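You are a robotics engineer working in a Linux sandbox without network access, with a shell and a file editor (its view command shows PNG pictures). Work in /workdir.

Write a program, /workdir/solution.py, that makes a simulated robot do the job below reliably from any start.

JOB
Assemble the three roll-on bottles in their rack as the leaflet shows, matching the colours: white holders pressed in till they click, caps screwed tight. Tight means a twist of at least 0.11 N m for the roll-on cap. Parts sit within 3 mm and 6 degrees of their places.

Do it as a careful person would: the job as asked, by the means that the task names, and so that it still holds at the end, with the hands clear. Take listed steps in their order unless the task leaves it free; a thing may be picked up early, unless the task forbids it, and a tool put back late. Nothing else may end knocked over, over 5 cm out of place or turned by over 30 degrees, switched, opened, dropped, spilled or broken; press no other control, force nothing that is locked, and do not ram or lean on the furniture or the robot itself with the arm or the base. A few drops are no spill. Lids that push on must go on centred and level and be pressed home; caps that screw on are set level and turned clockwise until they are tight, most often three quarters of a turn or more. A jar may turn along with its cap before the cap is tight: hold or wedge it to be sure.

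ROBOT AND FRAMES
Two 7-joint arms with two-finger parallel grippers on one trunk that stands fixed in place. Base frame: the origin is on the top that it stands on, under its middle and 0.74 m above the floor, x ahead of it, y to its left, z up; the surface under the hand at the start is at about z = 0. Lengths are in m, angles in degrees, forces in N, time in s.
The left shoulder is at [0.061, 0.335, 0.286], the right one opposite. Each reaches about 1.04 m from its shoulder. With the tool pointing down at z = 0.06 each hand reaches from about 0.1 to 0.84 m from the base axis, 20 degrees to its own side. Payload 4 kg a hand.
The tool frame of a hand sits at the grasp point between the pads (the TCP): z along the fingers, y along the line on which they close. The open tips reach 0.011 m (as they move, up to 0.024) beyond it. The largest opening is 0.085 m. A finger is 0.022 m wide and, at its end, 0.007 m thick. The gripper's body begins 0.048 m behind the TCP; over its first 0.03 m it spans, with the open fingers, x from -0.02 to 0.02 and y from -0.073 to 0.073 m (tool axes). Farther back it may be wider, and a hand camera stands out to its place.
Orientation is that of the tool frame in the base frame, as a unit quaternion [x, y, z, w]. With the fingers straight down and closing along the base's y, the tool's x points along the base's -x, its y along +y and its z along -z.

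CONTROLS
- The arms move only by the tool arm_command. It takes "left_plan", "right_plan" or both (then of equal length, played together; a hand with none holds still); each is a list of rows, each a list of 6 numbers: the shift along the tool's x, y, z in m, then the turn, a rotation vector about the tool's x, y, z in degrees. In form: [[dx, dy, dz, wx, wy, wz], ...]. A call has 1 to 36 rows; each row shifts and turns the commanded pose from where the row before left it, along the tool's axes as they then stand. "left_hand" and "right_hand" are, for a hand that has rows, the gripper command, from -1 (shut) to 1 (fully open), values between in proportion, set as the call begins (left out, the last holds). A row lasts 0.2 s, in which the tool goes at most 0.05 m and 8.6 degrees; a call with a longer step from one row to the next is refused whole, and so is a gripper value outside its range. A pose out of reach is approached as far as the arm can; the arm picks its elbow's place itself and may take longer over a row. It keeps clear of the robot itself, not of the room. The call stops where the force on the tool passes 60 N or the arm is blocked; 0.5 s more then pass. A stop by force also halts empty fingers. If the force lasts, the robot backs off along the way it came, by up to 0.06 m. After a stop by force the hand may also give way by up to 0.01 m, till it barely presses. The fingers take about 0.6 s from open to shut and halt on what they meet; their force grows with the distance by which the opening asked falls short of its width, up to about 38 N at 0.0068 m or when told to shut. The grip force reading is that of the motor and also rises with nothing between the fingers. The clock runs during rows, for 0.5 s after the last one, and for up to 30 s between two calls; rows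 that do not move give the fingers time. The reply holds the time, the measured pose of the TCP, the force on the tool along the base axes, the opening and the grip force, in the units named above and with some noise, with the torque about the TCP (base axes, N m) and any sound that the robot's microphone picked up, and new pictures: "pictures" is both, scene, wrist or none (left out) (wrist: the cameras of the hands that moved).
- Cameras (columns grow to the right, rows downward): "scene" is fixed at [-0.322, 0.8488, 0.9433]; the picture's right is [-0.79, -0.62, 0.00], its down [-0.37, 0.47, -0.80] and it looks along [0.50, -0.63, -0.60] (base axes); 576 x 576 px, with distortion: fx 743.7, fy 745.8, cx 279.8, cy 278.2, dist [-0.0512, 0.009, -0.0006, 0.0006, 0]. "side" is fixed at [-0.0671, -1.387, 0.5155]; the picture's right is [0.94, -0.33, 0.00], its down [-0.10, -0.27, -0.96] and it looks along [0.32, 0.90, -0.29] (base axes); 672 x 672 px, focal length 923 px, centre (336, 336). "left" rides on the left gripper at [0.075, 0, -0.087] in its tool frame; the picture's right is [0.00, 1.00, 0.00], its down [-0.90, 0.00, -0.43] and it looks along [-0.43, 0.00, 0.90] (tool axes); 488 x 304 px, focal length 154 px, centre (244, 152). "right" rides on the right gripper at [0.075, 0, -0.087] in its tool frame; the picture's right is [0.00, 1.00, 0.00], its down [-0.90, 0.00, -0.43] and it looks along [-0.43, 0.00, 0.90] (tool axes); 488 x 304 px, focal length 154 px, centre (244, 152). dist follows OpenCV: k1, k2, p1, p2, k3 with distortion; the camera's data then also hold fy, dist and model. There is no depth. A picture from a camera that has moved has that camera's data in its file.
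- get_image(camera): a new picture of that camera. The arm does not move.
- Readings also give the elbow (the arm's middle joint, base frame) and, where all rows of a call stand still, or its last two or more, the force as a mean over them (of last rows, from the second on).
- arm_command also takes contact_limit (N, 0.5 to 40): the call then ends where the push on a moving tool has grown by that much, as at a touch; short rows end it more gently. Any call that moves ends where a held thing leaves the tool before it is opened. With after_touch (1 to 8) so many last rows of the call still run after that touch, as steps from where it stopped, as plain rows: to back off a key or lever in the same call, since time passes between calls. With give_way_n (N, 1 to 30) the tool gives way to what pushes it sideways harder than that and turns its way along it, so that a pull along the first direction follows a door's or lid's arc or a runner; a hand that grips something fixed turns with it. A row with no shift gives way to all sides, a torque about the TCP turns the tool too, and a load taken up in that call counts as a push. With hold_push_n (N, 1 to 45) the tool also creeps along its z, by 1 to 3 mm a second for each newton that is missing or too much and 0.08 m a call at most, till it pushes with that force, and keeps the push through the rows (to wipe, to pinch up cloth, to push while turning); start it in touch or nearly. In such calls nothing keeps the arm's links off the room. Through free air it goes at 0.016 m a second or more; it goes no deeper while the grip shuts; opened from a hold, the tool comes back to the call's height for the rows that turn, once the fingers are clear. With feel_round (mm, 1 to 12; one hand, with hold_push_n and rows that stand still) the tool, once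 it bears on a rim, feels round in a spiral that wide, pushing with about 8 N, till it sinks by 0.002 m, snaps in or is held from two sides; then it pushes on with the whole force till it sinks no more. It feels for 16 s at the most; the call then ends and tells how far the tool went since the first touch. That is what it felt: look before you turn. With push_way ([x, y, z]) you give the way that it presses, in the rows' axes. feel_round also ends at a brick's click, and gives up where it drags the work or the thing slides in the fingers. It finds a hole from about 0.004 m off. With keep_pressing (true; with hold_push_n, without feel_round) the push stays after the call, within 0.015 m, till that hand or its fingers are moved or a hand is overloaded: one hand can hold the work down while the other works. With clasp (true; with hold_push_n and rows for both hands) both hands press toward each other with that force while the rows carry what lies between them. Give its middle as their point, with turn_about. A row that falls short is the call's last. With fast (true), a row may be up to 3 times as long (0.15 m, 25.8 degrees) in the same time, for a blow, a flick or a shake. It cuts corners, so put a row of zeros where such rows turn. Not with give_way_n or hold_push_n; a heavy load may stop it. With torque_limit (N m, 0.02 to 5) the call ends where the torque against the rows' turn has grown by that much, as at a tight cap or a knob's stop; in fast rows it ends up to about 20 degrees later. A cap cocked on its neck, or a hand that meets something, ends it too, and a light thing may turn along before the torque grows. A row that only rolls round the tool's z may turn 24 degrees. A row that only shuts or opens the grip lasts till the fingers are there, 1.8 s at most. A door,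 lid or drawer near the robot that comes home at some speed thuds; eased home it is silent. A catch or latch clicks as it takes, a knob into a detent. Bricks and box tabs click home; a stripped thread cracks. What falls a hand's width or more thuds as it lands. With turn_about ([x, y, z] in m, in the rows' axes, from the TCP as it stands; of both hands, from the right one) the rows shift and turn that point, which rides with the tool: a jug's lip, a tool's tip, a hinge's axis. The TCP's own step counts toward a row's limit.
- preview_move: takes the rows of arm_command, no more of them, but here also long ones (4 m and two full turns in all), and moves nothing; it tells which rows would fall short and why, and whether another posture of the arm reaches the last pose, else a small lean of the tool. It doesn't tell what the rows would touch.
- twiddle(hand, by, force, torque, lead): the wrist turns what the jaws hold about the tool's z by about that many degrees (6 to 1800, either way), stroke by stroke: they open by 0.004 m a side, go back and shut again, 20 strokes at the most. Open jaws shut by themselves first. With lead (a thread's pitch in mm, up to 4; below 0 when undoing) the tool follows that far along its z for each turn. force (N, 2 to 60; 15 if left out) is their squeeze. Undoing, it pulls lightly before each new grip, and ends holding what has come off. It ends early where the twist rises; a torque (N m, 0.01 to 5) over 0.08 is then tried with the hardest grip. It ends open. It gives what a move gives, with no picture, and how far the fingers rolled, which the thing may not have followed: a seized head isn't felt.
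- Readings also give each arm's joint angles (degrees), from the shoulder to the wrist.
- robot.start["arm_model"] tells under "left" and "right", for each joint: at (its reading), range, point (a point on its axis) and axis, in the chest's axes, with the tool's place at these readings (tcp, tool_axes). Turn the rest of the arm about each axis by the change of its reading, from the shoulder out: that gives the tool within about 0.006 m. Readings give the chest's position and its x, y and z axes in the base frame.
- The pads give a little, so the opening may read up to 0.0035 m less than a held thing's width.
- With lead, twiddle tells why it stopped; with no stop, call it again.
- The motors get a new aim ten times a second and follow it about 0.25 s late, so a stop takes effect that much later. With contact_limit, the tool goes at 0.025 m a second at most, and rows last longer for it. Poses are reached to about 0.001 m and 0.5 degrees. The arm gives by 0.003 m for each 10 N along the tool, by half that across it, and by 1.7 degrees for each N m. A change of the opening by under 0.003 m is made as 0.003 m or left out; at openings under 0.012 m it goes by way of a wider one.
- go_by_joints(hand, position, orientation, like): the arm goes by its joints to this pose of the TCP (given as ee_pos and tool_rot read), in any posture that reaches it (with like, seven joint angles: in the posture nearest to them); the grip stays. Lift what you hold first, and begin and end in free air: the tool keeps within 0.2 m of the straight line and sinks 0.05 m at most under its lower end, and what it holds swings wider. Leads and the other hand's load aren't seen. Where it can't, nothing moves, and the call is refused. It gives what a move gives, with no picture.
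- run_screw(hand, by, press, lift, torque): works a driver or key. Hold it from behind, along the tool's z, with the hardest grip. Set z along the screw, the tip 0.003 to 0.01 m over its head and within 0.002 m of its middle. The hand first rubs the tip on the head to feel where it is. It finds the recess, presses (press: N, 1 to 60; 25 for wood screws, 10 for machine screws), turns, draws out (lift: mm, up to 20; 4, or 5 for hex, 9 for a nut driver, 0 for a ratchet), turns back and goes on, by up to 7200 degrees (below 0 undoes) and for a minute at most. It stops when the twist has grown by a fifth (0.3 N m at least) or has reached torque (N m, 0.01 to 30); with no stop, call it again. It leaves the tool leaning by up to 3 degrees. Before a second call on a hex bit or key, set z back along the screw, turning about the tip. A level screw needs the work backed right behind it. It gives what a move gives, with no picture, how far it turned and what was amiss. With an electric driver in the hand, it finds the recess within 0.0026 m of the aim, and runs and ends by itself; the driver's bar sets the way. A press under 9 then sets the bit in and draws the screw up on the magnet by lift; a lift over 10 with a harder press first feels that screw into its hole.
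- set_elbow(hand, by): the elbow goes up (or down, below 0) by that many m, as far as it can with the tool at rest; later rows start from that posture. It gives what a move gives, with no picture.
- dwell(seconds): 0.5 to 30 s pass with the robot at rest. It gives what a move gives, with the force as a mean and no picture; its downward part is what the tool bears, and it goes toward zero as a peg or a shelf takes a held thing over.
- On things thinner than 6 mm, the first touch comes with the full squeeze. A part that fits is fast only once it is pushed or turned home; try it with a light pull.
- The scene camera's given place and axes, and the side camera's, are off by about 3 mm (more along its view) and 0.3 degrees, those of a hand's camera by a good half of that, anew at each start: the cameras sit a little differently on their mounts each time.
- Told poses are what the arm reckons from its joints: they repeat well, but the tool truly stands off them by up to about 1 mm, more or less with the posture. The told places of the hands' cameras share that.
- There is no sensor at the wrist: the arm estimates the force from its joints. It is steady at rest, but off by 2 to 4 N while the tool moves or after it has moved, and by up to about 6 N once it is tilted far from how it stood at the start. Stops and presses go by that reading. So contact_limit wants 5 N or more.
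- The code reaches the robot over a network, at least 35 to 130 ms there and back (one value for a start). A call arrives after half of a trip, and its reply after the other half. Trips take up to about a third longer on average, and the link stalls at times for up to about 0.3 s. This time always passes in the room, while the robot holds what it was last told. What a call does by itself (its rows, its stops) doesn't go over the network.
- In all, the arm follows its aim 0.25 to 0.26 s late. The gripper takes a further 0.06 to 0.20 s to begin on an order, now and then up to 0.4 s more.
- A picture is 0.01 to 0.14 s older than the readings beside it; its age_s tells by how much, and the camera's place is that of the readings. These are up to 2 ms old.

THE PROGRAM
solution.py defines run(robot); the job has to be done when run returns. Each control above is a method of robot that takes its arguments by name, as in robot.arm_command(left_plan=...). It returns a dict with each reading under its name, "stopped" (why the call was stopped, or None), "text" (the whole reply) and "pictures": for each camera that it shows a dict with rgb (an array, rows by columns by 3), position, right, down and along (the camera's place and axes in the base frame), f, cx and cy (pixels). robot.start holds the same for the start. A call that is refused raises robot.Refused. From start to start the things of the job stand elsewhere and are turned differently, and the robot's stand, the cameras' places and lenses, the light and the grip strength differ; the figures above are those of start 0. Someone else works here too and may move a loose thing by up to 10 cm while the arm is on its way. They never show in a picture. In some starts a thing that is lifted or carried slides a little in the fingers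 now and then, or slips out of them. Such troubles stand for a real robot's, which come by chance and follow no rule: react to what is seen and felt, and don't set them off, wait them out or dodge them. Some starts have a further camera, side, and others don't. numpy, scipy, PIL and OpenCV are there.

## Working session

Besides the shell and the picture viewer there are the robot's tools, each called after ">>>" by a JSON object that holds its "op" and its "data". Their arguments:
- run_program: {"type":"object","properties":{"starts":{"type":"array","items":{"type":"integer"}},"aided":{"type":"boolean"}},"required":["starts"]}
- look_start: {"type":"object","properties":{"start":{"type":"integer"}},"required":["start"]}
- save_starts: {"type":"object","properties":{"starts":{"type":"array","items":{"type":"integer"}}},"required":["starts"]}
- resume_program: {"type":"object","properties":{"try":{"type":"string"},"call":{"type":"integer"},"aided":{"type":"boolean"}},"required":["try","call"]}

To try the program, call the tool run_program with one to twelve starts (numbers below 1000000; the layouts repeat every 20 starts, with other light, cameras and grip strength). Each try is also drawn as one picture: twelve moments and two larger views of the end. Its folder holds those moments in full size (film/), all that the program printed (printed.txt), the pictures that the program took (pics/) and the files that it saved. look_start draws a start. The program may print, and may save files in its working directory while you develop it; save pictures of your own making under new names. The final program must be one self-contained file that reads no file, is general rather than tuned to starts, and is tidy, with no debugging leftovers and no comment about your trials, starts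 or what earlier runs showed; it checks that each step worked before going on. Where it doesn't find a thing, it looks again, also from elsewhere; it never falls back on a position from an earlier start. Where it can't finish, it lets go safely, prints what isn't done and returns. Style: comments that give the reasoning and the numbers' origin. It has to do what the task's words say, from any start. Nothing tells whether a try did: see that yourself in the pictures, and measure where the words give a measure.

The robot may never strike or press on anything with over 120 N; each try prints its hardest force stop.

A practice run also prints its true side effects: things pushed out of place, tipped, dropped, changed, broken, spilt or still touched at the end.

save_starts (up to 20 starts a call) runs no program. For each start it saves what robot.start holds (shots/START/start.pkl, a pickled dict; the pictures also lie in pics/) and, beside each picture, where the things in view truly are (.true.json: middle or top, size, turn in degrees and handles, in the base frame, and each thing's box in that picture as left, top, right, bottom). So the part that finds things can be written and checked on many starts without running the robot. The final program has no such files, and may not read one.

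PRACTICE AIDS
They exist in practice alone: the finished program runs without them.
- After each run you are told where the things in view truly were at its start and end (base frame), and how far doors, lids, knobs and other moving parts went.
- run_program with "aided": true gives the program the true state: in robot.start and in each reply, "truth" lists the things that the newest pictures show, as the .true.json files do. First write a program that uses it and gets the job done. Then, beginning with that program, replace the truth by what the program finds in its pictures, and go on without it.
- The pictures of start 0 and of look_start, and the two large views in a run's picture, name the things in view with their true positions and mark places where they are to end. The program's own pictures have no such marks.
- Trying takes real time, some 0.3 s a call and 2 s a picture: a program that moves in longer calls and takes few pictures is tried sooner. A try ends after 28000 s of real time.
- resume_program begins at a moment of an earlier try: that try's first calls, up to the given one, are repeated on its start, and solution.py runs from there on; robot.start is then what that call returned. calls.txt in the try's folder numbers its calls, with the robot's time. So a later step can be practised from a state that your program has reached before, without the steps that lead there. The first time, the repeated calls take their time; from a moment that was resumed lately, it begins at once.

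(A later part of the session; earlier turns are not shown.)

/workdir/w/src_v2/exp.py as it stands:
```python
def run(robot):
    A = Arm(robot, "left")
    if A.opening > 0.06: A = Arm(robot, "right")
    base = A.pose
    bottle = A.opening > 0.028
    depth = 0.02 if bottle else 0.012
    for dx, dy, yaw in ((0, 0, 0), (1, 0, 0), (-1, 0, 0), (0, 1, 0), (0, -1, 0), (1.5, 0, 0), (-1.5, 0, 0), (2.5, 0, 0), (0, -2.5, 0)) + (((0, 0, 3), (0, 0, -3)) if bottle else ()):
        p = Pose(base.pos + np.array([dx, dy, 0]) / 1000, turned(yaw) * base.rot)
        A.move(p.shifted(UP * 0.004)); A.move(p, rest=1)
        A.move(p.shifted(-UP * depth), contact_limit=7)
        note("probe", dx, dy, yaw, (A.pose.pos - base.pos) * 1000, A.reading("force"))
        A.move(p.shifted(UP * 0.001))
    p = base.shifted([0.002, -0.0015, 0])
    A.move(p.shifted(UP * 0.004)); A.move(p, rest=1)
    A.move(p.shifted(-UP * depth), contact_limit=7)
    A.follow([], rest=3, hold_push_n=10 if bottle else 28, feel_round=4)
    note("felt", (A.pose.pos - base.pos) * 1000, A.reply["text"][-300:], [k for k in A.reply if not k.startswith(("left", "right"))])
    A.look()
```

```bash
cd /workdir/w; cat src/1_model.py; cat src/2_vision.py
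```

```text
"""Assemble the three roll-on bottles in their rack.

The leaflet's steps are done in its order: bottles into the pockets of their colour, white
holders pressed into the necks, balls into the holders, caps screwed on.  Everything is found
with the hand cameras, by fitting the outlines of the parts' known shapes to the pictures.

Lengths are in m and angles in degrees.  The parts' sizes were measured in close-up pictures.
"""
from dataclasses import dataclass, replace
from functools import cache
from itertools import product

import cv2
import numpy as np
from scipy.ndimage import map_coordinates
from scipy.optimize import least_squares
from scipy.spatial.transform import Rotation as Rot

UP = np.array([0.0, 0.0, 1.0])
HUES = {"pink": 352, "green": 122, "violet": 262}  # in the order of the rack's patches
GOLD = 38

# Heights above the table.
TRAY_FLOOR = 0.005
RACK_TOP = 0.030

# The rack, in its own frame: x along the row of pockets, each with its colour patch beside it.
RACK_SIZE = (0.200, 0.084)
PITCH = 0.066
POCKET_Y = 0.008
PATCH_Y, PATCH_SIZE = -0.027, (0.044, 0.018)

# The parts, each from the middle of its foot.
HEIGHT = {"bottle": 0.069, "holder": 0.020, "ball": 0.016, "cap": 0.036}
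WIDTH = {"bottle": 0.032, "holder": 0.023, "ball": 0.016, "cap": 0.031}
SHOULDER, NECK_RADIUS, MOUTH_RADIUS = 0.055, 0.012, 0.009
STEM, STEM_RADIUS, CUP_RADIUS = 0.008, 0.0085, 0.0084
CAP_BAND = 0.004  # the gold band at the cap's open end doesn't show the cap's colour
LYING = {"bottle": 90, "holder": 70, "cap": 90}  # a fallen part's tilt; a holder rests on stem and cup

# The height of each part's foot when it is home, felt with the fingers.
HOME = {"bottle": 0.010, "holder": 0.071, "ball": 0.081, "cap": 0.066}


def wrap(angle, period=360):
    return (angle + period / 2) % period - period / 2


def turned(angle):
    return Rot.from_euler("z", angle, degrees=True)


def tipped(heading, tip):
    """The turn of something whose top has tipped over towards `heading` by `tip`."""
    return turned(heading) * Rot.from_euler("y", tip, degrees=True)


def bearing(vector):
    return np.degrees(np.arctan2(vector[1], vector[0]))


def towards(angle):
    return turned(angle).apply([1.0, 0.0, 0.0])


def circle(radius, z):
    angles = np.linspace(0, 2 * np.pi, 48, endpoint=False)
    return np.c_[radius * np.cos(angles), radius * np.sin(angles), np.full(48, z)]


def cylinder(radius, low, high):
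    return np.vstack([circle(radius, low), circle(radius, high)])


def rounded(radius, low, high, cut):
    """A cylinder whose upper edge is cut back."""
    return np.vstack([cylinder(radius, low, high - cut), circle(radius - cut, high)])


def rectangle(x, y, size, z):
    return np.array([[x + i * size[0] / 2, y + j * size[1] / 2, z] for i in (-1, 1) for j in (-1, 1)])


def bottle_body(low):
    """A square prism whose edges are rounded off, as if cut back by 0.8 mm."""
    cut = 0.0008
    full, less = WIDTH["bottle"], WIDTH["bottle"] - 2 * cut
    sides = [rectangle(0, 0, size, z) for size in ((full, less), (less, full)) for z in (low + cut, SHOULDER - cut)]
    return np.vstack(sides + [rectangle(0, 0, (less, less), z) for z in (low, SHOULDER)])


def sphere(radius):
    latitudes = np.radians(np.arange(-85, 86, 10))
    return np.vstack([circle(radius * np.cos(a), radius * (1 + np.sin(a))) for a in latitudes])


@dataclass
class Outline:
    """Convex pieces whose joint outline shows as a fall of `signal` to `contrast` of its value."""
    signal: str
    contrast: float
    pieces: list
    hollow: bool = False  # the mouth of a part, which shows only from its upper side


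def outlines(kind, colour, seated=False):
    """What a camera sees of a thing, loose or in its seat; the first entry is its silhouette."""
    if kind == "rack":
        return [Outline(c, 0.4, [rectangle(PITCH * (i - 1), PATCH_Y, PATCH_SIZE, RACK_TOP)])
                for i, c in enumerate(HUES)]
    top, radius = HEIGHT[kind], WIDTH[kind] / 2
    if kind == "bottle":
        body = bottle_body(RACK_TOP - HOME[kind] if seated else 0)
        return [Outline(colour, 0.4, [body, rounded(NECK_RADIUS, SHOULDER, top, 0.001)]),
                Outline("dark", 0.85, [circle(MOUTH_RADIUS, top)], hollow=True)]
    if kind == "holder":
        stem = [] if seated else [cylinder(STEM_RADIUS, 0, STEM)]
        return [Outline("white", 0.8, [rounded(radius, STEM, top, 0.0006)] + stem),
                Outline("dark", 0.8, [circle(CUP_RADIUS, top)], hollow=True)]
    if kind == "cap":
        return [Outline(colour, 0.4, [rounded(radius, CAP_BAND, top, 0.002)])]
    return [Outline(colour, 0.4, [sphere(radius)])]


SURFACE = {kind: np.vstack(outlines(kind, "")[0].pieces) for kind in HEIGHT}
SURFACE["cap"] = rounded(WIDTH["cap"] / 2, 0, HEIGHT["cap"], 0.002)


@dataclass
class Pose:
    pos: np.ndarray
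    rot: Rot

    def __call__(self, points):
        return self.rot.apply(np.array(points, float)) + self.pos

    def __mul__(self, other):
        return Pose(self(other.pos), self.rot * other.rot)

    def inv(self):
        return Pose(-self.rot.inv().apply(self.pos), self.rot.inv())

    def shifted(self, shift):
        return Pose(self.pos + shift, self.rot)

    @property
    def yaw(self):
        return bearing(self.rot.apply([1, 0, 0]))

    @property
    def axis(self):
        return self.rot.apply(UP)

    @property
    def tilt(self):
        return np.degrees(np.arccos(np.clip(self.axis[2], -1, 1)))


def upright(x, y, z, yaw=0.0):
    return Pose(np.array([x, y, z], float), turned(yaw))


@dataclass
class Thing:
    kind: str
    colour: str
    pose: Pose
    score: float = 0.0  # how well the pictures bear it out, 0 to 1

    def __str__(self):
        return f"{self.colour} {self.kind}"

    @property
    def surface(self):
        return self.pose(SURFACE[self.kind])

    @property
    def middle(self):
        return self.pose([0, 0, HEIGHT[self.kind] / 2])


def posed(kind, middle, rot):
    """The pose of a part with this middle."""
    return Pose(middle - rot.apply(UP * HEIGHT[kind] / 2), rot)


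def resting_height(kind, rot):
    """How high a part's middle is over the ground that it rests on."""
    return -Thing(kind, "", posed(kind, np.zeros(3), rot)).surface[:, 2].min()


class Trouble(Exception):
    """A step that did not work."""


# ---------------------------------------------------------------------------------- seeing

FINGER_TIP = 0.024  # beyond the TCP, at all openings under 0.05


def told_pose(picture):
    axes = np.array([picture[name] for name in ("right", "down", "along")]).T
    return Pose(np.array(picture["position"], float), Rot.from_matrix(axes))


class View:
    """A hand camera's picture, with the tool's pose and opening when it was taken."""

    def __init__(self, picture, tool, opening, mount):
        rgb = picture["rgb"].astype(np.float32)
        # Table and trays are grey and fill most of a picture: their tint is the camera's cast.
        lit = rgb[(rgb.min(2) > 45) & (rgb.max(2) < 250)]
        self.rgb = rgb / np.median(lit / lit.mean(1, keepdims=True), axis=0)
        red, green, blue = np.moveaxis(self.rgb, 2, 0)
        self.chroma = red - (green + blue) / 2 + 0.866j * (green - blue)
        # The told places of camera and tool disagree by up to 1 mm, whichever way the hand is
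        # turned.  It is the tool that is steered, so the camera's place is reckoned from it.
        self.frame = Pose(tool.pos, told_pose(picture).rot)
        self.focal = picture["f"]
        self.centre = np.array([picture["cx"], picture["cy"]]) - 0.5
        self.tool, self.opening = tool, opening
        self.set_mount(mount)

    def set_mount(self, mount):
        """`mount` is the camera's true pose, seen from the TCP along the camera's told axes."""
        self.mount, self.camera = mount, self.frame * mount
        self.axes = self.camera.rot.as_matrix()

    def depth(self, points):
        return (points - self.camera.pos) @ self.axes[:, 2]

    def project(self, points):
        local = (points - self.camera.pos) @ self.axes
        return self.focal * local[..., :2] / np.maximum(local[..., 2:], 1e-3) + self.centre

    def on_level(self, pixel, z):
        """Where the ray through a pixel comes down to height z (far off, if it never does)."""
        ray = self.axes @ np.r_[(pixel - self.centre) / self.focal, 1]
        return self.camera.pos + ray * (z - self.camera.pos[2]) / min(ray[2], -1e-3)

    def signal(self, name):
        """A picture in which the named colour is high; it mixes linearly across an edge."""
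        if name == "white":
            return self.rgb.min(2)
        if name == "dark":
            return 255 - self.rgb.mean(2)
        return (self.chroma * np.exp(-1j * np.radians(HUES[name]))).real

    def masks(self, colour):
        """Where the colour is, at several levels: balls are pale, and white is only lighter than its ground."""
        if colour == "white":
            light = cv2.GaussianBlur(self.signal("white"), (0, 0), 0.6)
            return [light > level for level in np.geomspace(70, 235, 10)]
        in_hue = abs(wrap(np.degrees(np.angle(self.chroma)) - HUES[colour])) < 32
        return [in_hue & (abs(self.chroma) > level * (8 + 0.13 * self.rgb.max(2))) for level in (1, 0.75, 0.55)]

    def shows(self, points, cover=()):
        """Which points are in the picture, and behind neither the gripper nor a shape of `cover`."""
        pixels = self.project(points)
        size = np.array(self.rgb.shape[1::-1])
        seen = (self.depth(points) > 0.02) & (pixels > 3).all(1) & (pixels < size - 4).all(1)
        for shape in cover:
            seen &= Polygon(self.project(shape)).distance(pixels) > 3
        to_tool = self.tool.inv()
        eye = to_tool(self.camera.pos)
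        rays = to_tool(points) - eye
        inner = self.opening / 2 + 0.0025
        tip = FINGER_TIP + 0.001 if self.opening < 0.07 else 0.015
        # Boxes round the palm, and round each side's finger and links.
        boxes = [np.array([[-0.025, -0.08, -0.1], [0.025, 0.08, -0.046]])]
        for side in (-1, 1):
            boxes.append(np.array([[-0.013, side * inner, -0.05], [0.013, side * (inner + 0.016), tip]]))
            boxes.append(np.array([[-0.02, side * inner, -0.05], [0.02, side * 0.08, tip - 0.04]]))
        for box in boxes:
            cuts = (box - eye)[:, None] / np.where(rays == 0, 1e-9, rays)
            enter, leave = cuts.min(0).max(1), cuts.max(0).min(1)
            seen &= ~((enter < leave) & (enter < 1))
        return seen


class Polygon:
    """The convex hull of some pixels."""

    def __init__(self, pixels):
        self.index = cv2.convexHull(pixels.astype(np.float32), returnPoints=False)[:, 0]
        self.corners = pixels[self.index]
        sides = np.roll(self.corners, -1, 0) - self.corners
        self.lengths = np.linalg.norm(sides, axis=1) + 1e-9
        self.normals = sides[:, ::-1] * [1, -1] / self.lengths[:, None]

    def distance(self, pixels):
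        """How far pixels lie beyond its sides; below 0 inside."""
        return ((pixels[:, None] - self.corners) * self.normals).sum(2).max(1)


def outline_samples(view, pose, pieces, cover=()):
    """Points of the pieces that lie on their joint outline, a pixel apart, and its normals."""
    polygons = [Polygon(view.project(pose(piece))) for piece in pieces]
    points, normals = [], []
    for piece, polygon in zip(pieces, polygons):
        corners, ends = piece[polygon.index], np.cumsum(polygon.lengths)
        along = np.arange(0, min(ends[-1], 2000))
        side = np.searchsorted(ends, along)
        rest, length = ends[side] - along, polygon.lengths[side]
        share = (rest / length)[:, None]
        samples = corners[side] * share + np.roll(corners, -1, 0)[side] * (1 - share)
        keep = view.shows(pose(samples), cover)
        if len(corners) == 4:  # blur rounds a rectangle's corners off
            keep &= np.minimum(rest, length - rest) > 2.5
        beyond = view.project(pose(samples)) + 1.5 * polygon.normals[side]
        for other in polygons:
            if other is not polygon:
                keep &= other.distance(beyond) > 0
        points.append(samples[keep])
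        normals.append(polygon.normals[side][keep])
    return np.vstack(points), np.vstack(normals)


def find_edges(signal, pixels, normals, reach, contrast):
    """For each pixel the place within `reach` along its normal where the signal falls."""
    steps = np.arange(-reach - 2, reach + 2.01, 0.25)  # so 8 steps are 2 px
    lines = pixels[:, None] + steps[:, None] * normals[:, None]
    values = map_coordinates(signal, [lines[..., 1], lines[..., 0]], order=1, mode="nearest")
    inside, outside, offsets = values[:, :-16], values[:, 16:], steps[8:-8]
    fall = (values[:, 4:-12] - values[:, 12:-4]) * np.exp(-(offsets / reach) ** 2 / 2)
    fall *= (outside < contrast * inside) & (inside - outside > 10)
    best, rows = fall.argmax(1), np.arange(len(pixels))
    found = (fall[rows, best] > 0) & (best > 0) & (best < len(offsets) - 1)
    slope = np.clip(-np.diff(values[rows[:, None], best[:, None] + np.arange(1, 16)]), 0, None) ** 2
    offset = offsets[best] + slope @ (np.arange(14) - 6.5) / 4 / (slope.sum(1) + 1e-9)
    return pixels + offset[:, None] * normals, found


def nudged(pose, change):
    """The pose after a shift and a turn (rotation vector) in its own axes."""
    return pose * Pose(change[:3], Rot.from_rotvec(change[3:6], degrees=True))


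@dataclass
class Fit:
    pose: Pose
    mount: Pose
    matched: int  # pixels of outline that lie within a pixel of an edge
    share: float  # the same as a share of the visible outline


def fit(views, pose, shape, spread, frame=None, mount_spread=None, cover=(), reaches=(5, 3, 2, 2)):
    """Move a shape until its outlines lie on the pictures' edges.

    `spread` is how far it may plausibly shift along, and turn about, the axes of `frame` (or its
    own).  With `mount_spread` the camera's mount is fitted too.  Edges are sought within
    `reaches` pixels.
    """
    frame = frame or pose
    in_frame = frame.inv() * pose
    spread = np.r_[spread, np.zeros(6) if mount_spread is None else mount_spread]
    free, first_mount = spread > 0, views[0].mount

    def unpack(guess):
        change = np.zeros(12)
        change[free] = guess * spread[free]
        mount = nudged(first_mount, change[6:])
        if mount_spread is not None:
            for view in views:
                view.set_mount(mount)
        return nudged(frame, change) * in_frame, mount

    def misses(guess):
        now = unpack(guess)[0]
        return np.concatenate([((view.project(now(points)) - edges) * normals).sum(1)
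                               for view, points, edges, normals in matches])

    guess = np.zeros(free.sum())
    for reach in reaches:
        now, matches, visible = unpack(guess)[0], [], 0
        for view in views:
            eye = now.inv()(view.camera.pos)
            for outline in shape:
                if outline.hollow and eye[2] - outline.pieces[0][0, 2] < 0.3 * np.linalg.norm(eye):
                    continue
                points, normals = outline_samples(view, now, outline.pieces, cover)
                if len(points):
                    edges, found = find_edges(view.signal(outline.signal), view.project(now(points)),
                                              normals, reach, outline.contrast)
                    visible += len(points)
                    if found.any():
                        matches.append((view, points[found], edges[found], normals[found]))
        if sum(len(match[1]) for match in matches) < 12:
            return Fit(*unpack(0 * guess), 0, 0.0)
        # Edges scatter by about 0.3 px, and more than that at first; neighbours err alike.
        scale = 0.3 if reach <= 2 else 1.0
        guess = least_squares(lambda g: np.r_[robust(misses(g) / scale) / 2, g], guess, max_nfev=12).x
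    matched = int((abs(misses(guess)) < 1).sum())
    return Fit(*unpack(guess), matched, matched / visible)


def robust(misses):
    """Residuals whose squares are Cauchy's loss, so that stray edges count for little."""
    return np.sign(misses) * np.sqrt(np.log1p(misses ** 2))


def on_table(point):
    """Whether a point is in the part of the table that the hands can work on."""
    return 0.05 < point[0] < 0.66 and abs(point[1]) < 0.75


def spot_rack(view):
    """The rack's rough pose, from the row of three patches in a map of the plane of its top."""
    cell = 0.002
    xs, ys = np.arange(0.0, 0.5, cell), np.arange(-0.36, 0.4, cell)
    grid = np.stack([*np.meshgrid(xs, ys), np.full((len(ys), len(xs)), RACK_TOP)], -1)
    pixels = view.project(grid).astype(np.float32)
    maps = [cv2.remap(view.masks(c)[0].astype(np.float32), pixels, None, cv2.INTER_LINEAR) for c in HUES]
    offsets = np.arange(-17, 18) * cell
    kernel_grid = np.stack([*np.meshgrid(offsets, offsets), np.zeros((35, 35))], -1).reshape(-1, 3)
    best = (0.0, None)
    for yaw in range(0, 360, 4):
        beyond = (abs(turned(-yaw).apply(kernel_grid)[:, :2]) - np.array(PATCH_SIZE) / 2).max(1)
        patch, margin = beyond < 0, (beyond > 0.002) & (beyond < 0.008)
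        kernel = (patch / patch.sum() - margin / margin.sum()).reshape(35, 35).astype(np.float32)
        total = 0
        for i, colour_map in enumerate(maps):
            shift = turned(yaw).apply([PITCH * (i - 1), PATCH_Y, 0]) / cell
            total = total + cv2.warpAffine(cv2.filter2D(colour_map, -1, kernel) / 3,
                                           np.array([[1, 0, -shift[0]], [0, 1, -shift[1]]]), (len(xs), len(ys)))
        row, column = np.unravel_index(total.argmax(), total.shape)
        if total[row, column] > best[0]:
            best = (total[row, column], upright(xs[column], ys[row], 0, yaw))
    return best[1] if best[0] > 0.4 else None


def blobs(view, kind, colour):
    """The convex hulls of a colour's patches that are about the size of such a part."""
    # A bottle's patches are joined across its labels.
    gap = int(view.focal * 0.025 / view.camera.pos[2]) | 1 if kind == "bottle" else 3
    corners = np.array([[-0.5, 0], [0.5, 0], [0, -0.5], [0, 0.5]], np.float32)
    hulls = []
    for mask in view.masks(colour):
        mask = cv2.morphologyEx(mask.astype(np.uint8), cv2.MORPH_CLOSE, np.ones((gap, gap), np.uint8))
        for contour in cv2.findContours(mask, cv2.RETR_LIST, cv2.CHAIN_APPROX_SIMPLE)[0]:
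            if cv2.contourArea(contour, oriented=True) < 0:  # not a hole
                hull = cv2.convexHull((contour.astype(np.float32) + corners).reshape(-1, 2))
                place = view.on_level(centroid(hull), HEIGHT[kind] / 2)
                size = cv2.contourArea(hull) * (view.depth(place) / view.focal / WIDTH[kind]) ** 2
                if on_table(place) and 0.35 < size < 7:
                    hulls.append(hull)
    return hulls


def centroid(hull):
    moments = cv2.moments(hull)
    return np.array([moments["m10"], moments["m01"]]) / max(moments["m00"], 1e-9)


def silhouette(view, pose, points):
    return cv2.convexHull(view.project(pose(points)).astype(np.float32))


def overlap(first, second):
    """Intersection over union of two convex polygons."""
    areas = cv2.contourArea(first), cv2.contourArea(second)
    shared = min(max(cv2.intersectConvexConvex(first, second)[0], 0), *areas)
    return shared / max(sum(areas) - shared, 1e-9)


def stances(kind, fallen):
    """The ways in which a part can rest, as lists of its turns."""
    yaws = range(0, 90, 10) if kind == "bottle" else [0]
    standing = [[turned(yaw) for yaw in yaws]]
    if not fallen or kind == "ball":
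        return standing
    lying = [tipped(heading, LYING[kind]) for heading in range(0, 360, 20)]
    return standing + [[tipped(yaw, 180) for yaw in yaws], lying]


def spot(view, kind, colour, fallen, ground):
    """For each blob of the colour that could be such a part, the poses that explain it best."""
    found = []
    choices = [[(rot, resting_height(kind, rot)) for rot in stance] for stance in stances(kind, fallen)]
    for blob in blobs(view, kind, colour):
        aim = centroid(blob)
        level = ground(view.on_level(aim, RACK_TOP + WIDTH[kind] / 2))[0]
        for choice in choices:
            guesses = []
            for rot, height in choice:
                middle = view.on_level(aim, level + height)
                pose = posed(kind, middle, rot)
                pose = pose.shifted(middle - view.on_level(centroid(silhouette(view, pose, SURFACE[kind])), middle[2]))
                guesses.append(Thing(kind, colour, pose, overlap(silhouette(view, pose, SURFACE[kind]), blob)))
                if guesses[-1].score < 0.15:
                    break
            best = max(guesses, key=lambda thing: thing.score)
            if best.score > 0.45:
                found.append(best)
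                if abs(best.pose.tilt - 90) < 45:  # a blob hardly tells one end from the other
                    found.append(replace(best, pose=posed(kind, best.middle, turned(180) * best.pose.rot)))
    return found


def distinct(things, alike=False):
    """Of several things at one place (and `alike` in kind and stance), the one with the best score."""
    kept = []
    for thing in sorted(things, key=lambda thing: -thing.score):
        rivals = [other for other in kept
                  if not alike or other.kind == thing.kind and other.pose.axis @ thing.pose.axis > 0.8]
        if all(np.linalg.norm(thing.middle - other.middle) > 0.014 for other in rivals):
            kept.append(thing)
    return kept


def refine(views, thing, rise=0.0, tilt=0.0):
    """The part's exact pose; its height and tilt are fitted too if they may be off by so much."""
    yaw = 10 if thing.kind == "bottle" or abs(thing.pose.tilt - 90) < 45 else 0
    tilt = 0 if thing.kind == "ball" else tilt
    found = fit(views, thing.pose, outlines(thing.kind, thing.colour), [0.005, 0.005, rise, tilt, tilt, yaw],
                frame=Pose(thing.middle, Rot.identity()))
    return replace(thing, pose=found.pose, score=found.share)


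def gilding(view, cap):
    """How much more golden than its own colour a cap is at its band, on the camera's side."""
    ring = circle(WIDTH["cap"] / 2, CAP_BAND - 0.001)
    nearest = np.argsort(ring @ cap.pose.inv()(view.camera.pos))[-len(ring) // 3:]
    pixels = view.project(cap.pose(ring[nearest]))
    hue = HUES[cap.colour]
    off_hue = (view.chroma * np.exp(-1j * np.radians(hue))).imag * np.sign(wrap(GOLD - hue))
    return map_coordinates(off_hue, pixels.T[::-1], order=1, mode="nearest").mean()


def settled(views, thing, ground):
    """The part on the nearest level of the ground, scored for how well it rests there."""
    gap = min((level - thing.surface[:, 2].min() for level in ground(thing.middle)), key=abs)
    score = thing.score - max(abs(gap) - 0.003, 0) / 0.02  # two pictures give a height to 3 mm
    if thing.kind == "cap":  # its outline is alike both ways round; the band reads 25 and more
        score += 0.2 * np.clip(np.mean([gilding(view, thing) for view in views]) / 25, 0, 1)
    return replace(thing, pose=thing.pose.shifted(UP * gap), score=score)


def identify(views, sorts, fallen, ground):
    """The parts of these sorts (kind, colour) that all the pictures bear out, the best first.

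    `ground` gives the heights that a thing at some place may rest on, the likeliest first.
    Real parts show 0.7 and more of their outline, drawings and labels under 0.5.
    """
    spotted = [thing for view in views for sort in sorts for thing in spot(view, *sort, fallen, ground)]
    found = [settled(views, refine(views, thing, rise=0.008, tilt=8 * fallen), ground)
             for thing in distinct(spotted, alike=True)]
    note("all", [(str(t), (t.middle * 1000).round().tolist(), round(t.pose.tilt), round(bearing(t.pose.axis)), round(t.score, 2)) for t in found if t.score > 0.5])
    return [thing for thing in distinct(found) if thing.score > 0.55]
```

```bash
cd /workdir/w; cat src/3_arm.py; cat src/dev.py; cat src/exp.py
```

```text
# ---------------------------------------------------------------------------------- moving

UPPER_ARM, FOREARM, WRIST = 0.421, 0.314, 0.31  # between the joints and on to the TCP, as in the arm model
NEAREST, FARTHEST = 0.26, 0.71  # the wrist's distance from the shoulder that the elbow allows
JOINT_ROOM = np.array([150, 110, 150, 143, 150, 105, 150])  # their ranges, less some room for fine moves
SWING_HEIGHT = 0.21  # while its lean changes, the tool may sink by 0.05 m
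OPEN = 0.085


def tool_rot(heading, lean=0.0):
    """Fingers down, camera on the side `heading`, the wrist leant to that side by `lean`."""
    return tipped(heading + 180, 180 - lean)


def heading_of(rot):
    return bearing(rot.apply([0, 1, 0])) + 90


def tip_towards(heading, axis):
    """By how much an axis has tipped from the vertical towards `heading`."""
    return np.degrees(np.arctan2(axis @ towards(heading), axis[2]))


class Arm:
    """One arm with its gripper and camera."""

    def __init__(self, robot, side):
        self.robot, self.side = robot, side
        self.sign = 1 if side == "left" else -1
        self.shoulder = np.array([0.06, 0.33 * self.sign, 0.286])
        self.reply = robot.start
        camera = told_pose(robot.start["pictures"][side])
        self.mount = Pose(self.pose.pos, camera.rot).inv() * camera
        self.heard = ""
        self.aim = self.pose  # rows start from the commanded pose, which the robot doesn't tell

    def reading(self, name):
        return self.reply[f"{self.side}_{name}"]

    @property
    def pose(self):
        return Pose(np.array(self.reading("ee_pos"), float), Rot.from_quat(self.reading("tool_rot")))

    @property
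    def opening(self):
        return self.reading("gripper_width")

    def wrist(self, pose):
        return pose([0, 0, -WRIST]) - self.shoulder

    def joints(self, pose):
        """The joint angles for a pose with the elbow on top; None if it is out of reach."""
        wrist = self.wrist(pose)
        span = np.linalg.norm(wrist)
        if not NEAREST - 1e-6 <= span <= FARTHEST:
            return None
        bend = np.arccos((span ** 2 - UPPER_ARM ** 2 - FOREARM ** 2) / (2 * UPPER_ARM * FOREARM))
        pitch = np.arccos(wrist[2] / span) - np.arctan2(FOREARM * np.sin(bend), UPPER_ARM + FOREARM * np.cos(bend))
        forearm = tipped(bearing(wrist), np.degrees(pitch + bend))
        roll, nod, twist = (forearm.inv() * pose.rot * turned(180)).as_euler("ZYZ", degrees=True)
        if abs(roll) > 130:  # the same pose with the wrist bent the other way
            roll, nod, twist = wrap(roll + 180), -nod, wrap(twist + 180)
        angles = np.array([-bearing(wrist), np.degrees(pitch), 0, np.degrees(bend), roll, nod, twist])
        angles[::2] *= self.sign
        return angles if (abs(angles) <= JOINT_ROOM).all() else None

    def strain(self, pose):
        """A cost that grows towards the wrist's limits and where it is straight; infinite out of reach."""
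        way = [self.joints(stage) for stage in [pose] + self.way_out(pose, 0.18)]
        if any(angles is None for angles in way) or abs(np.diff(way, axis=0))[:, ::2].max() > 90:
            return np.inf
        roll, nod, twist = way[0][4:]
        return (twist / 110) ** 4 + (roll / 60) ** 2 + max(15 - abs(nod), 0) / 5

    def way_out(self, pose, height):
        """From a pose straight up to `height`; a hand that leans much goes higher, and then upright."""
        if pose.tilt > 155:
            return [self.raised(pose, height)]
        high = self.raised(pose, max(height, SWING_HEIGHT))
        return [high, self.raised(Pose(high.pos, tool_rot(heading_of(pose.rot))))]

    def raised(self, pose, height=0.0):
        """The pose raised to `height`, and out of the zone round the shoulder that the wrist can't enter."""
        wrist = self.wrist(pose)
        lacking = NEAREST ** 2 - wrist[:2] @ wrist[:2]
        return pose.shifted(UP * max(np.sqrt(lacking) - wrist[2] if lacking > 0 else 0, height - pose.pos[2], 0))

    def take(self, reply):
        """Note the reply of a call that may have ended anywhere."""
        self.reply = reply
        self.heard += str(reply.get("heard", ""))
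        self.aim = self.pose
        return reply

    def follow(self, poses, opening=None, rest=0, **options):
        """One row to each pose and `rest` rows standing still; gives why it stopped, or None."""
        rows, last = [], self.aim
        for pose in poses:
            step = last.inv() * pose
            rows.append([float(v) for v in (*step.pos, *step.rot.as_rotvec(degrees=True))])
            last = pose
        rows += [[0.0] * 6] * rest
        if opening is not None:
            options[f"{self.side}_hand"] = float(np.clip(2 * opening / OPEN - 1, -1, 1))
        if self.take(self.robot.arm_command(**{f"{self.side}_plan": rows}, **options))["stopped"]:
            return self.reply["stopped"]
        # The tool scatters by some 0.4 mm round the commanded pose; a larger gap means that
        # the command itself has changed.
        gap = last.inv() * self.pose
        if np.linalg.norm(gap.pos) < 0.0015 and gap.rot.magnitude() < np.radians(1):
            self.aim = nudged(last, 0.5 * np.r_[gap.pos, gap.rot.as_rotvec(degrees=True)])
        return None

    def move(self, goal, **options):
        """Straight to a near goal, by up to 0.04 m and 8 degrees a row."""
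        shift, turn = goal.pos - self.aim.pos, (self.aim.rot.inv() * goal.rot).as_rotvec()
        count = int(max(np.linalg.norm(shift) / 0.04, np.degrees(np.linalg.norm(turn)) / 8)) + 1
        return self.follow([Pose(self.aim.pos + shift * share, self.aim.rot * Rot.from_rotvec(turn * share))
                            for share in np.arange(1, count + 1) / count], **options)

    def swing(self, pose):
        """Go to a pose by the joints; gives why the arm stopped, or None.

        Steered by rows over long ways, the first and third joints wind up against each other
        until one is at its limit.
        """
        like = self.joints(pose)
        if like is None:
            return "out of reach"
        return self.take(self.robot.go_by_joints(hand=self.side, position=pose.pos.tolist(),
                                                 orientation=pose.rot.as_quat().tolist(), like=like.tolist()))["stopped"]

    def travel(self, goal, height, opening=None):
        """Up to `height`, across, and down to the goal, through free air."""
        stopped = None
        if np.linalg.norm((goal.pos - self.aim.pos)[:2]) > 0.01 or (self.aim.rot.inv() * goal.rot).magnitude() > 0.1:
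            up, *across = self.way_out(self.aim, height) + self.way_out(goal, height)[::-1]
            if up.pos[2] > self.aim.pos[2] + 0.002:
                stopped = self.move(up)
            for pose in across:
                stopped = stopped or self.swing(pose)
        stopped = stopped or self.move(goal, opening=opening, rest=2)
        if stopped or np.linalg.norm(self.pose.pos - goal.pos) > 0.005:
            raise Trouble(f"the {self.side} arm didn't get there ({stopped or 'out of reach'})")

    def turn(self, angle, step, **options):
        """Roll about the tool's z, clockwise from above, by `step` a row."""
        count = int(abs(angle) / step) + 1
        return self.follow([nudged(self.aim, np.r_[np.zeros(5), angle * k / count])
                            for k in range(1, count + 1)], **options)

    def rise(self, by, **options):
        return self.move(self.aim.shifted(UP * by), **options)

    def grip(self, opening):
        self.follow([], opening=opening, rest=4)

    def look(self):
        picture = self.robot.get_image(camera=self.side)["pictures"][self.side]
        return View(picture, self.pose, self.opening, self.mount)

    def go_home(self, height=0.2):
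        """Out of the other arm's way, and higher than the leaflet (0.265 m)."""
        self.travel(Pose(np.array([0.3, 0.43 * self.sign, 0.36]), tool_rot(-20 * self.sign)), height, OPEN)




# ---- development logging
import pickle, re
np.set_printoptions(precision=4, suppress=True, linewidth=200)
_N = [0]
_look = Arm.look
def _logged_look(self):
    reply = self.robot.get_image(camera=self.side)
    picture = reply["pictures"][self.side]
    _truth(self, reply)
    _N[0] += 1
    with open("views.pkl", "ab") as f:
        pickle.dump((_N[0], self.side, picture, self.pose.pos, self.pose.rot.as_quat(), self.opening,
                     self.mount.pos, self.mount.rot.as_quat()), f)
    print(f"    [view {_N[0]} {self.side}]")
    return View(picture, self.pose, self.opening, self.mount)
Arm.look = _logged_look
_take = Arm.take
_C = [0]
def _logged_take(self, reply):
    _take(self, reply)
    extra = [l for l in reply["text"].split("\n") if not re.match(r"(left_|right_|chest|t:|left joints allow|right joints allow|truth)", l)]
    p = self.pose
    print(f"      {reply['t']:.1f} {self.side[0]} {p.pos*1000} h{heading_of(p.rot):.1f} l{180-p.tilt:.1f} w{self.opening*1000:.1f} g{self.reading('grip_force')} F{self.reading('force')} T{self.reading('torque')[2]} q{np.round(self.reading('joint angles')).astype(int)}", " | ".join(extra))
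    return reply
Arm.take = _logged_take
def note(*a): print("  #", *a)
import time as _time
_run = run
def run(robot):
    t0 = _time.time()
    try: _run(robot)
    finally: print("real", round(_time.time() - t0), "cpu", round(_time.process_time()))

_last = {}
def _truth(arm, reply):
    """aided runs only: log what truly is in the hand, and tilted things"""
    T = reply.get("truth") or []
    with open("truth.pkl", "ab") as f: pickle.dump((_N[0] + 1, T), f)
    for t in T:
        if "centre" not in t: continue
        local = arm.pose.inv()(t["centre"])
        if np.linalg.norm(local - [0, 0, 0.02]) < 0.02 or t.get("tilt", 0) > 3 and "ball" != t["name"][-4:]:
            print("  @", t["name"], t["centre"], "tool", (local * 1000).round(1), "tilt", t.get("tilt"), "yaw", t.get("yaw"))
def run(robot):
    J = Job(robot)
    rng = np.random.default_rng(int(robot.start["left_ee_pos"][0] * 1e4))
    J.right.go_home(height=0.36); J.left.go_home(height=0.36)
    J.calibrate(J.right); J.right.go_home(); J.calibrate(J.left)
    for arm, kinds in ((J.left, ("holder", "bottle")), (J.right, ("ball", "cap"))):
        for kind in kinds:
            for colour in HUES:
                note("=====", kind, colour)
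                try:
                    J.pick(arm, kind, colour)
                    h = rng.uniform(0.03, 0.11)
                    arm.rise(h)
                    lean = rng.uniform(0, 40) if kind != "ball" else 0
                    arm.move(Pose(arm.aim.pos, tool_rot(heading_of(arm.aim.rot), -lean)))
                    note("drop", h, lean, arm.pose.pos)
                    arm.grip(0.06); J.load = None
                    arm.take(robot.dwell(seconds=2))
                except (Trouble, robot.Refused) as t:
                    print("Trying again", t); J.load = None
            for x, y in ((0.35, 0.36), (0.27, 0.08), (0.45, 0.3)):
                for aside in (-0.08, 0.08):
                    arm.travel(Pose(np.array([x, (y + aside) * arm.sign, 0.27]), tool_rot(0)), CLEAR + FINGER_TIP, OPEN)
                    arm.look()
            T = robot.get_image(camera=arm.side)["truth"] + robot.get_image(camera="scene")["truth"]
            done = []
            for t in T:
                if t["name"] == {"holder": "ball holder", "bottle": "roll-on bottle", "ball": "roller ball", "cap": "roll-on cap"}[kind] and t["centre"] not in done and t["centre"][2] > 0:
                    done.append(t["centre"])
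                    note("closeups", t)
                    c = np.array(t["centre"])
                    for turn in (-100, 0, 100):
                        try:
                            arm.travel(arm.within_reach(Pose(c * [1, 1, 0] + UP * 0.13, tool_rot(bearing(c - arm.shoulder) + turn))), 0.15)
                            arm.look()
                        except (Trouble, robot.Refused) as e:
                            print("Trying again", e)
        arm.go_home()
```

```bash
cd /workdir/w; sed -n 1,330p src/4_job.py
```

```text
# ---------------------------------------------------------------------------------- gripping

# How far above a part's foot the finger tips take it: a bottle clear of the rack's top, a holder
# by the upper 9 mm of its cup, a ball 3 mm under its middle, a cap by its upper 22 mm.
GRIP = {"bottle": 0.035, "holder": 0.011, "ball": 0.0052, "cap": 0.014}
FINGER_WIDTH = 0.022
ROOM = 0.018  # by how much the fingers open wider than a part to go round it
LEANS = (0, 5, 8, 11, 14, 17, 20)  # near the shoulder the wrist has to lean away from it
# Between these leans lies a quarter turn of a part.  Beyond them the camera, on one side, and
# the fingers' links, on the other, come within 0.01 m of the ground.
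TURNING_LEANS = (35, 20, 0, -20, -35, -55)

# Upright cylinders (x, y, radius, top) round the robot's own mast and the arms' feet.
ROBOT = [(0.0, 0.0, 0.075, 0.11), (-0.04, 0.0, 0.04, 0.5), (0.06, 0.33, 0.06, 0.4), (0.06, -0.33, 0.06, 0.4)]


def cylinders_round(thing):
    """Two upright cylinders that cover a part, standing or lying."""
    radius = WIDTH[thing.kind] * (0.65 if thing.kind == "bottle" else 0.5)
    return [(*thing.pose(UP * HEIGHT[thing.kind] * share)[:2], radius, thing.surface[:, 2].max())
            for share in (0.25, 0.75)]


def clearance(balls, obstacles):
    """The least gap between balls (x, y, z, radius) and upright cylinders."""
    cylinders = np.array(obstacles)
    beside = np.linalg.norm(balls[:, None, :2] - cylinders[:, :2], axis=2) - cylinders[:, 2]
    above = balls[:, 2:3] - cylinders[:, 3]
    gaps = np.where(np.minimum(beside, above) > 0, np.hypot(beside, above), np.maximum(beside, above))
    return (gaps - balls[:, 3:]).min()


def hindrance(arm, tool, opening, obstacles):
    """What it costs to bring the hand to a pose: the strain on the arm, and nearness to things."""
    half = opening / 2
    camera_and_wrist = [[0.075, 0, -0.087, 0.03]] + [[0, 0, -back, 0.048] for back in (0.11, 0.18, 0.25, 0.31)]
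    fingers = [ball for side in (-1, 1) for ball in (
        [0, side * (half + 0.002), 0.015, 0.011], [0, side * (half + 0.01), -0.015, 0.015],
        [0, side * 0.05, -0.06, 0.025])]
    balls = np.array(camera_and_wrist + fingers)
    gap = clearance(np.c_[tool(balls[:, :3]), balls[:, 3]], obstacles)
    return arm.strain(tool) + 800 * max(0.012 - gap, 0) + 3000 * max(-gap, 0)


def hold_for(kind, lean):
    """An upright part's pose in the frame of a tool that takes it with this lean."""
    rot = tool_rot(0, lean).inv()
    # A leaning finger reaches lower with one corner: a ball goes near that, to spare its seat.
    aside = 0.006 if kind == "ball" and lean else 0.0
    dip = (FINGER_WIDTH / 2 - aside) * np.sin(np.radians(lean)) if kind == "ball" else 0.0
    return Pose(np.array([aside, 0, FINGER_TIP]) - rot.apply(UP * (GRIP[kind] + dip * 0.7)), rot)


def turning_hold(kind, lean, tips):
    """The hold for taking a part with this lean at the first of two tips and leaving it at the second.

    The finger tips go 4 mm past the part's middle, if their corners then stay 2 mm off the ground.
    """
    ups = [tipped(0, -tip).apply(UP) for tip in tips]
    heights = [max(FINGER_WIDTH / 2 * abs(np.sin(np.radians(lean + tip - tips[0]))) + 0.002
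                   - resting_height(kind, tipped(0, tip)), -0.004) for tip in tips]
    point = UP * HEIGHT[kind] / 2 + np.linalg.pinv(ups, rcond=0.3) @ heights
    rot = tool_rot(0, lean - tips[0])
    return Pose(point - rot.apply(UP * FINGER_TIP), rot).inv()


def tool_for(held, foot, heading):
    """The tool's pose that stands the held part upright at `foot`."""
    return Pose(np.array(foot, float), turned(heading)) * held.inv()


def sides(thing):
    """The headings from which the fingers can take a part by its width."""
    if 10 < thing.pose.tilt < 170:
        return bearing(thing.pose.axis) + np.array([0, 180])
    return thing.pose.yaw + np.arange(0, 360, 90 if thing.kind == "bottle" else 15)


def lie_in_hand(view, part):
    """How far towards the camera's side the held part's two ends are; None if it isn't seen.

    One camera can't tell a slide along the fingers from one across them: both show in this.
    """
    pads = view.tool * Pose(UP * (FINGER_TIP - 0.005), part.pose.rot)
    spread = [0.004, 0.0005, 0, 0, 0 if part.kind == "ball" else 6, 0]
    found = fit([view], view.tool * part.pose, outlines(part.kind, part.colour), spread, pads, reaches=(6, 3, 2, 2))
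    ends = (view.tool.inv() * found.pose)([[0, 0, 0], [0, 0, HEIGHT[part.kind]]])
    note("in hand", (ends - part.pose([[0, 0, 0], [0, 0, HEIGHT[part.kind]]]))[:, 0] * 1000, round(found.share, 2))
    return ends[:, 0] if found.share > 0.35 else None


@dataclass
class Load:
    """A part in the fingers."""
    part: Thing  # with its pose in the tool's frame
    origin: Pose  # of the tool, where it took the part
    lie: np.ndarray = None  # see lie_in_hand


# ---------------------------------------------------------------------------------- the job

CLEAR = 0.118  # a capped bottle in the rack is 0.102 high
TOUCH = 7  # N; the force reading is off by up to 4 N in motion
TIGHT = 0.16  # N m: the 0.11 asked for, and a margin for the reading
LEAD = 2.5  # mm that a cap sinks in a turn
TRIES = 7
# Where the hand looks for parts (y to the arm's own side): over its tray, then all round that.
LOOKOUTS = ((0.35, 0.36), (0.27, 0.08), (0.45, 0.17), (0.27, 0.55), (0.48, 0.45), (0.24, -0.1))


def shade(kind, colour):
    """The colour of the part that belongs to the bottle of this colour."""
    return "white" if kind == "holder" else colour


class Job:
    def __init__(self, robot):
        self.robot = robot
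        self.left, self.right = Arm(robot, "left"), Arm(robot, "right")
        # Bottles and holders are on the left tray, balls and caps on the right one.
        self.kinds = {self.left: ("bottle", "holder"), self.right: ("ball", "cap")}
        self.to_do = [(kind, colour) for kind in HEIGHT for colour in HUES]
        self.rack = None
        self.tops = dict.fromkeys(HUES, RACK_TOP)  # how high each pocket is built up
        self.load = None
        self.fallen = False  # whether parts may have fallen over
        self.failed_headings = []  # from which the fingers didn't get the present part
        self.leaflet = None  # the x of its foot

    # -- the rack

    def seat(self, colour, z):
        """The point at height z on the axis of that colour's pocket."""
        return self.rack([PITCH * (list(HUES).index(colour) - 1), POCKET_Y, z])

    def stacks(self, rack, but=None):
        """Cylinders round what stands in the pockets of a rack at that pose."""
        return [rack(cylinder(0.021, RACK_TOP, top) + [PITCH * (i - 1), POCKET_Y, 0])
                for i, (colour, top) in enumerate(self.tops.items()) if top > RACK_TOP and colour != but]

    def obstacles(self, others=(), but=None):
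        """Upright cylinders round the robot, the rack, the leaflet and other parts."""
        found = ROBOT + [shape for other in others for shape in cylinders_round(other)]
        found += [(*self.rack([x, 0, 0])[:2], 0.045, RACK_TOP) for x in (-PITCH, 0, PITCH)]
        found += [(*self.seat(colour, 0)[:2], 0.02, top) for colour, top in self.tops.items() if colour != but]
        # The leaflet leans back; unless measured, it is taken to be as near as it can be.
        return found + [((self.leaflet or 0.46) + back, y, 0.06, top) for y in np.arange(-0.7, -0.05, 0.05)
                        for back, top in ((0.06, 0.1), (0.11, 0.27))]

    def ground(self, point):
        """The heights that a part at this place may rest on, the likeliest first."""
        if (abs(self.rack.inv()(point)[:2]) < np.array(RACK_SIZE) / 2).all():
            return RACK_TOP, HOME["bottle"], 0.0
        return TRAY_FLOOR, 0.0

    def find_rack(self, arm):
        """Look for the rack from above; gives the picture that showed it."""
        for x, y, heading in ((0.23, 0.04, 0), (0.23, -0.06, -30 * arm.sign), (0.33, 0.12, 0), (0.18, 0.04, 40)):
            arm.travel(Pose(np.array([x, y, 0.28]), tool_rot(heading)), 0.2)
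            view = arm.look()
            pose = spot_rack(view)
            if pose is not None:
                found = fit([view], pose, outlines("rack", None), [0.005, 0.005, 0, 0, 0, 4], cover=self.stacks(pose))
                if found.share > 0.6:
                    self.rack = found.pose
                    return view
        raise Trouble("the rack is not to be seen")

    def calibrate(self, arm):
        """The camera sits up to 2 mm off its told place, and a pocket leaves 0.75 mm of play.

        Turned round the tool's axis, a wrong mount makes the rack seem to wander; the mount is
        the one for which it stands still.
        """
        for _ in range(3):
            views = [self.find_rack(arm)]
            for twist in (-120, -40, 40, 120):
                heading = bearing(self.rack.pos - arm.shoulder) + twist
                arm.travel(arm.raised(Pose(self.rack.pos + UP * 0.12, tool_rot(heading))), 0.12)
                views.append(arm.look())
            found = fit(views, self.rack, outlines("rack", None), [0.005, 0.005, 0, 0, 0, 4],
                        mount_spread=[0.002] * 3 + [0.25] * 3)
            note("calibration", found.pose.pos, found.pose.yaw, found.share, found.mount.pos, found.mount.rot.as_rotvec(degrees=True))
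            if found.share > 0.9:
                self.rack, arm.mount = found.pose, found.mount
                return
        raise Trouble(f"the {arm.side} camera's pictures of the rack don't agree")

    def track_rack(self, view):
        """Correct the rack's pose from a close picture; false if it doesn't show the rack there."""
        cover = self.stacks(self.rack)
        if self.load:
            cover.append(view.tool(self.load.part.surface))
        found = fit([view], self.rack, outlines("rack", None), [0.003, 0.003, 0, 0, 0, 1.5], cover=cover)
        note("rack", (found.pose.pos - self.rack.pos) * 1000, round(wrap(found.pose.yaw - self.rack.yaw), 2), round(found.share, 2), found.matched)
        good = found.share > 0.75 and found.matched > 80
        if good:
            self.rack = found.pose
        return good

    def look_over_rack(self, arm):
        """Measure the rack from straight above its patches, where nothing hides them."""
        for _ in range(3):
            rot = arm.aim.rot
            above = self.rack([0, PATCH_Y, 0.27]) + towards(heading_of(rot)) * 0.02
            pose = arm.raised(Pose(above - rot.apply([0.075, 0, -0.087]), rot))
            if arm.strain(pose) < np.inf:
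                arm.travel(pose, pose.pos[2])
                if self.track_rack(arm.look()):
                    return
            self.find_rack(arm)
        raise Trouble("the rack doesn't keep its place")

    def seat_heading(self, arm, held, kind, colour):
        """What the best way to turn the hand over a seat costs, and its turn from the rack."""
        options, obstacles = [], self.obstacles(but=colour)
        # A bottle fits its pocket four ways.  The patches show best with the camera on their side.
        for turn in range(-180, 180, 90 if kind == "bottle" else 15):
            tool = tool_for(held, self.seat(colour, HOME[kind]), self.rack.yaw - 90 + turn)
            options.append(((turn / 90) ** 2 + hindrance(arm, tool, WIDTH[kind] + 0.012, obstacles), turn - 90))
        return min(options)

    def hover(self, arm, held, kind, colour):
        """Go over a seat and measure the rack from there.

        Gives the picture, and the tool's pose as a function of the height of the part's foot.
        """
        def tool_at(z):
            return tool_for(held, self.seat(colour, z), self.rack.yaw + turn)

        measured = False
        for _ in range(4):
            cost, turn = self.seat_heading(arm, held, kind, colour)
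            if cost == np.inf:
                raise Trouble(f"the {colour} pocket is out of reach")
            arm.travel(tool_at(CLEAR), tool_at(CLEAR).pos[2])
            view = arm.look()
            if self.load:
                self.check_load(arm, view)
            if self.track_rack(view) or measured:
                return view, tool_at
            before = self.rack
            self.look_over_rack(arm)
            measured = np.linalg.norm(self.rack.pos - before.pos) < 0.003
        raise Trouble("the rack doesn't keep its place")

    # -- finding parts

    def survey(self, arm, poses):
        """The loose parts of this arm's kinds that the pictures from these poses show."""
        views = []
        for pose in poses:
            arm.travel(arm.raised(pose), CLEAR + FINGER_TIP, OPEN if pose.pos[2] > 0.2 else 0.04)
            views.append(arm.look())
        sorts = sorted({(kind, shade(kind, colour)) for kind, colour in self.to_do if kind in self.kinds[arm]})
        built = [self.seat(colour, 0)[:2] for colour, top in self.tops.items() if top > RACK_TOP]
        return [thing for thing in identify(views, sorts, self.fallen, self.ground)
                if all(np.linalg.norm(thing.middle[:2] - seat) > 0.02 for seat in built)]

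    def views_round(self, arm, point):
        """Two poses of the hand that look down at a point from opposite sides."""
        headings = bearing(point - arm.shoulder) + np.array([-110, 110])
        return [Pose(point * [1, 1, 0] + towards(heading) * 0.03 + UP * 0.15, tool_rot(heading)) for heading in headings]

    def find(self, arm, kind, colour):
        """Gives the part, and the others round it."""
        def wanted(things):
            return [thing for thing in things if (thing.kind, thing.colour) == (kind, colour)]

        for x, y in LOOKOUTS:
            things = self.survey(arm, [Pose(np.array([x, (y + aside) * arm.sign, 0.27]), tool_rot(0))
                                       for aside in (-0.08, 0.08)])
            caps = [thing.middle[0] for thing in things if thing.kind == "cap"]
            if self.leaflet is None and len(caps) == len(HUES):
                self.leaflet = np.median(caps) + 0.095  # it stands 0.1 m behind their row
            for thing in wanted(things):
                near = [thing]
                if self.fallen:  # how it rests shows only from near by
                    poses = self.views_round(arm, thing.middle)
                    near = self.survey(arm, poses) if all(arm.strain(arm.raised(p)) < np.inf for p in poses) else []
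                for part in wanted(near):
                    if np.linalg.norm(part.middle - thing.middle) < 0.03:
                        return part, [other for other in distinct(near + things)
                                      if np.linalg.norm(other.middle - part.middle) > 0.015]
        raise Trouble(f"no {colour} {kind} is to be seen")

    # -- taking parts

    def cost_to_take(self, arm, thing, held, obstacles):
        tool = thing.pose * held.inv()
        again = sum(max(np.cos(np.radians(heading_of(tool.rot) - failed)), 0) for failed in self.failed_headings)
        return hindrance(arm, tool, WIDTH[thing.kind] + ROOM, obstacles) + 15 * again

    def plan_grip(self, arm, thing, colour, others):
        """The hold that reaches both a standing part and its seat, and the part as that hold sees it."""
        kind, options, obstacles = thing.kind, [], self.obstacles(others)
        for lean in LEANS:
            if options and lean > min(option[0] for option in options):
                break
            held = hold_for(kind, lean)
            at_seat = self.seat_heading(arm, hold_for(kind, 0) if kind == "ball" else held, kind, colour)[0]
            for heading in sides(thing):
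                facing = replace(thing, pose=posed(kind, thing.middle, turned(heading)))
                options.append((lean + at_seat + self.cost_to_take(arm, facing, held, obstacles), facing, held))
        return self.cheapest(options, thing)

    def bare_places(self, arm):
        """Free, flat places between the trays; only so far from the shoulder can the hand lean back."""
        arm.travel(Pose(np.array([0.42, 0.02, 0.27]), tool_rot(0)), CLEAR + FINGER_TIP, 0.04)
        view = arm.look()
        light = cv2.GaussianBlur(view.signal("white"), (0, 0), 0.7)
        disc = np.vstack([circle(radius, 0) for radius in np.arange(0.003, 0.045, 0.003)])
        places = []
        for x, y in product(np.arange(0.38, 0.55, 0.02), np.arange(-0.14, 0.2, 0.02)):
            values = map_coordinates(light, view.project(disc + [x, y, 0]).T[::-1], order=1)
            # A tray's rim is under half as light as the table; shadows are paler than that.
            places.append((values.min() / max(values.max(), 1), np.array([x, y, 0.0])))
        evenest = max(evenness for evenness, _ in places)
        note("bare", evenest, sum(evenness > min(0.75, evenest - 0.05) for evenness, _ in places))
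        return [place for evenness, place in places if evenness > min(0.75, evenest - 0.05)
                and 0.46 < np.linalg.norm((place - arm.shoulder)[:2]) < 0.56][::2]

    def plan_turn(self, arm, thing, others, places):
        """Like plan_grip, for a fallen part; also gives the pose to set it down in.

        That is upright if the hand can lean so, or else lying the best way for the next turn.
        """
        kind, options, obstacles = thing.kind, [], self.obstacles(others)

        @cache
```

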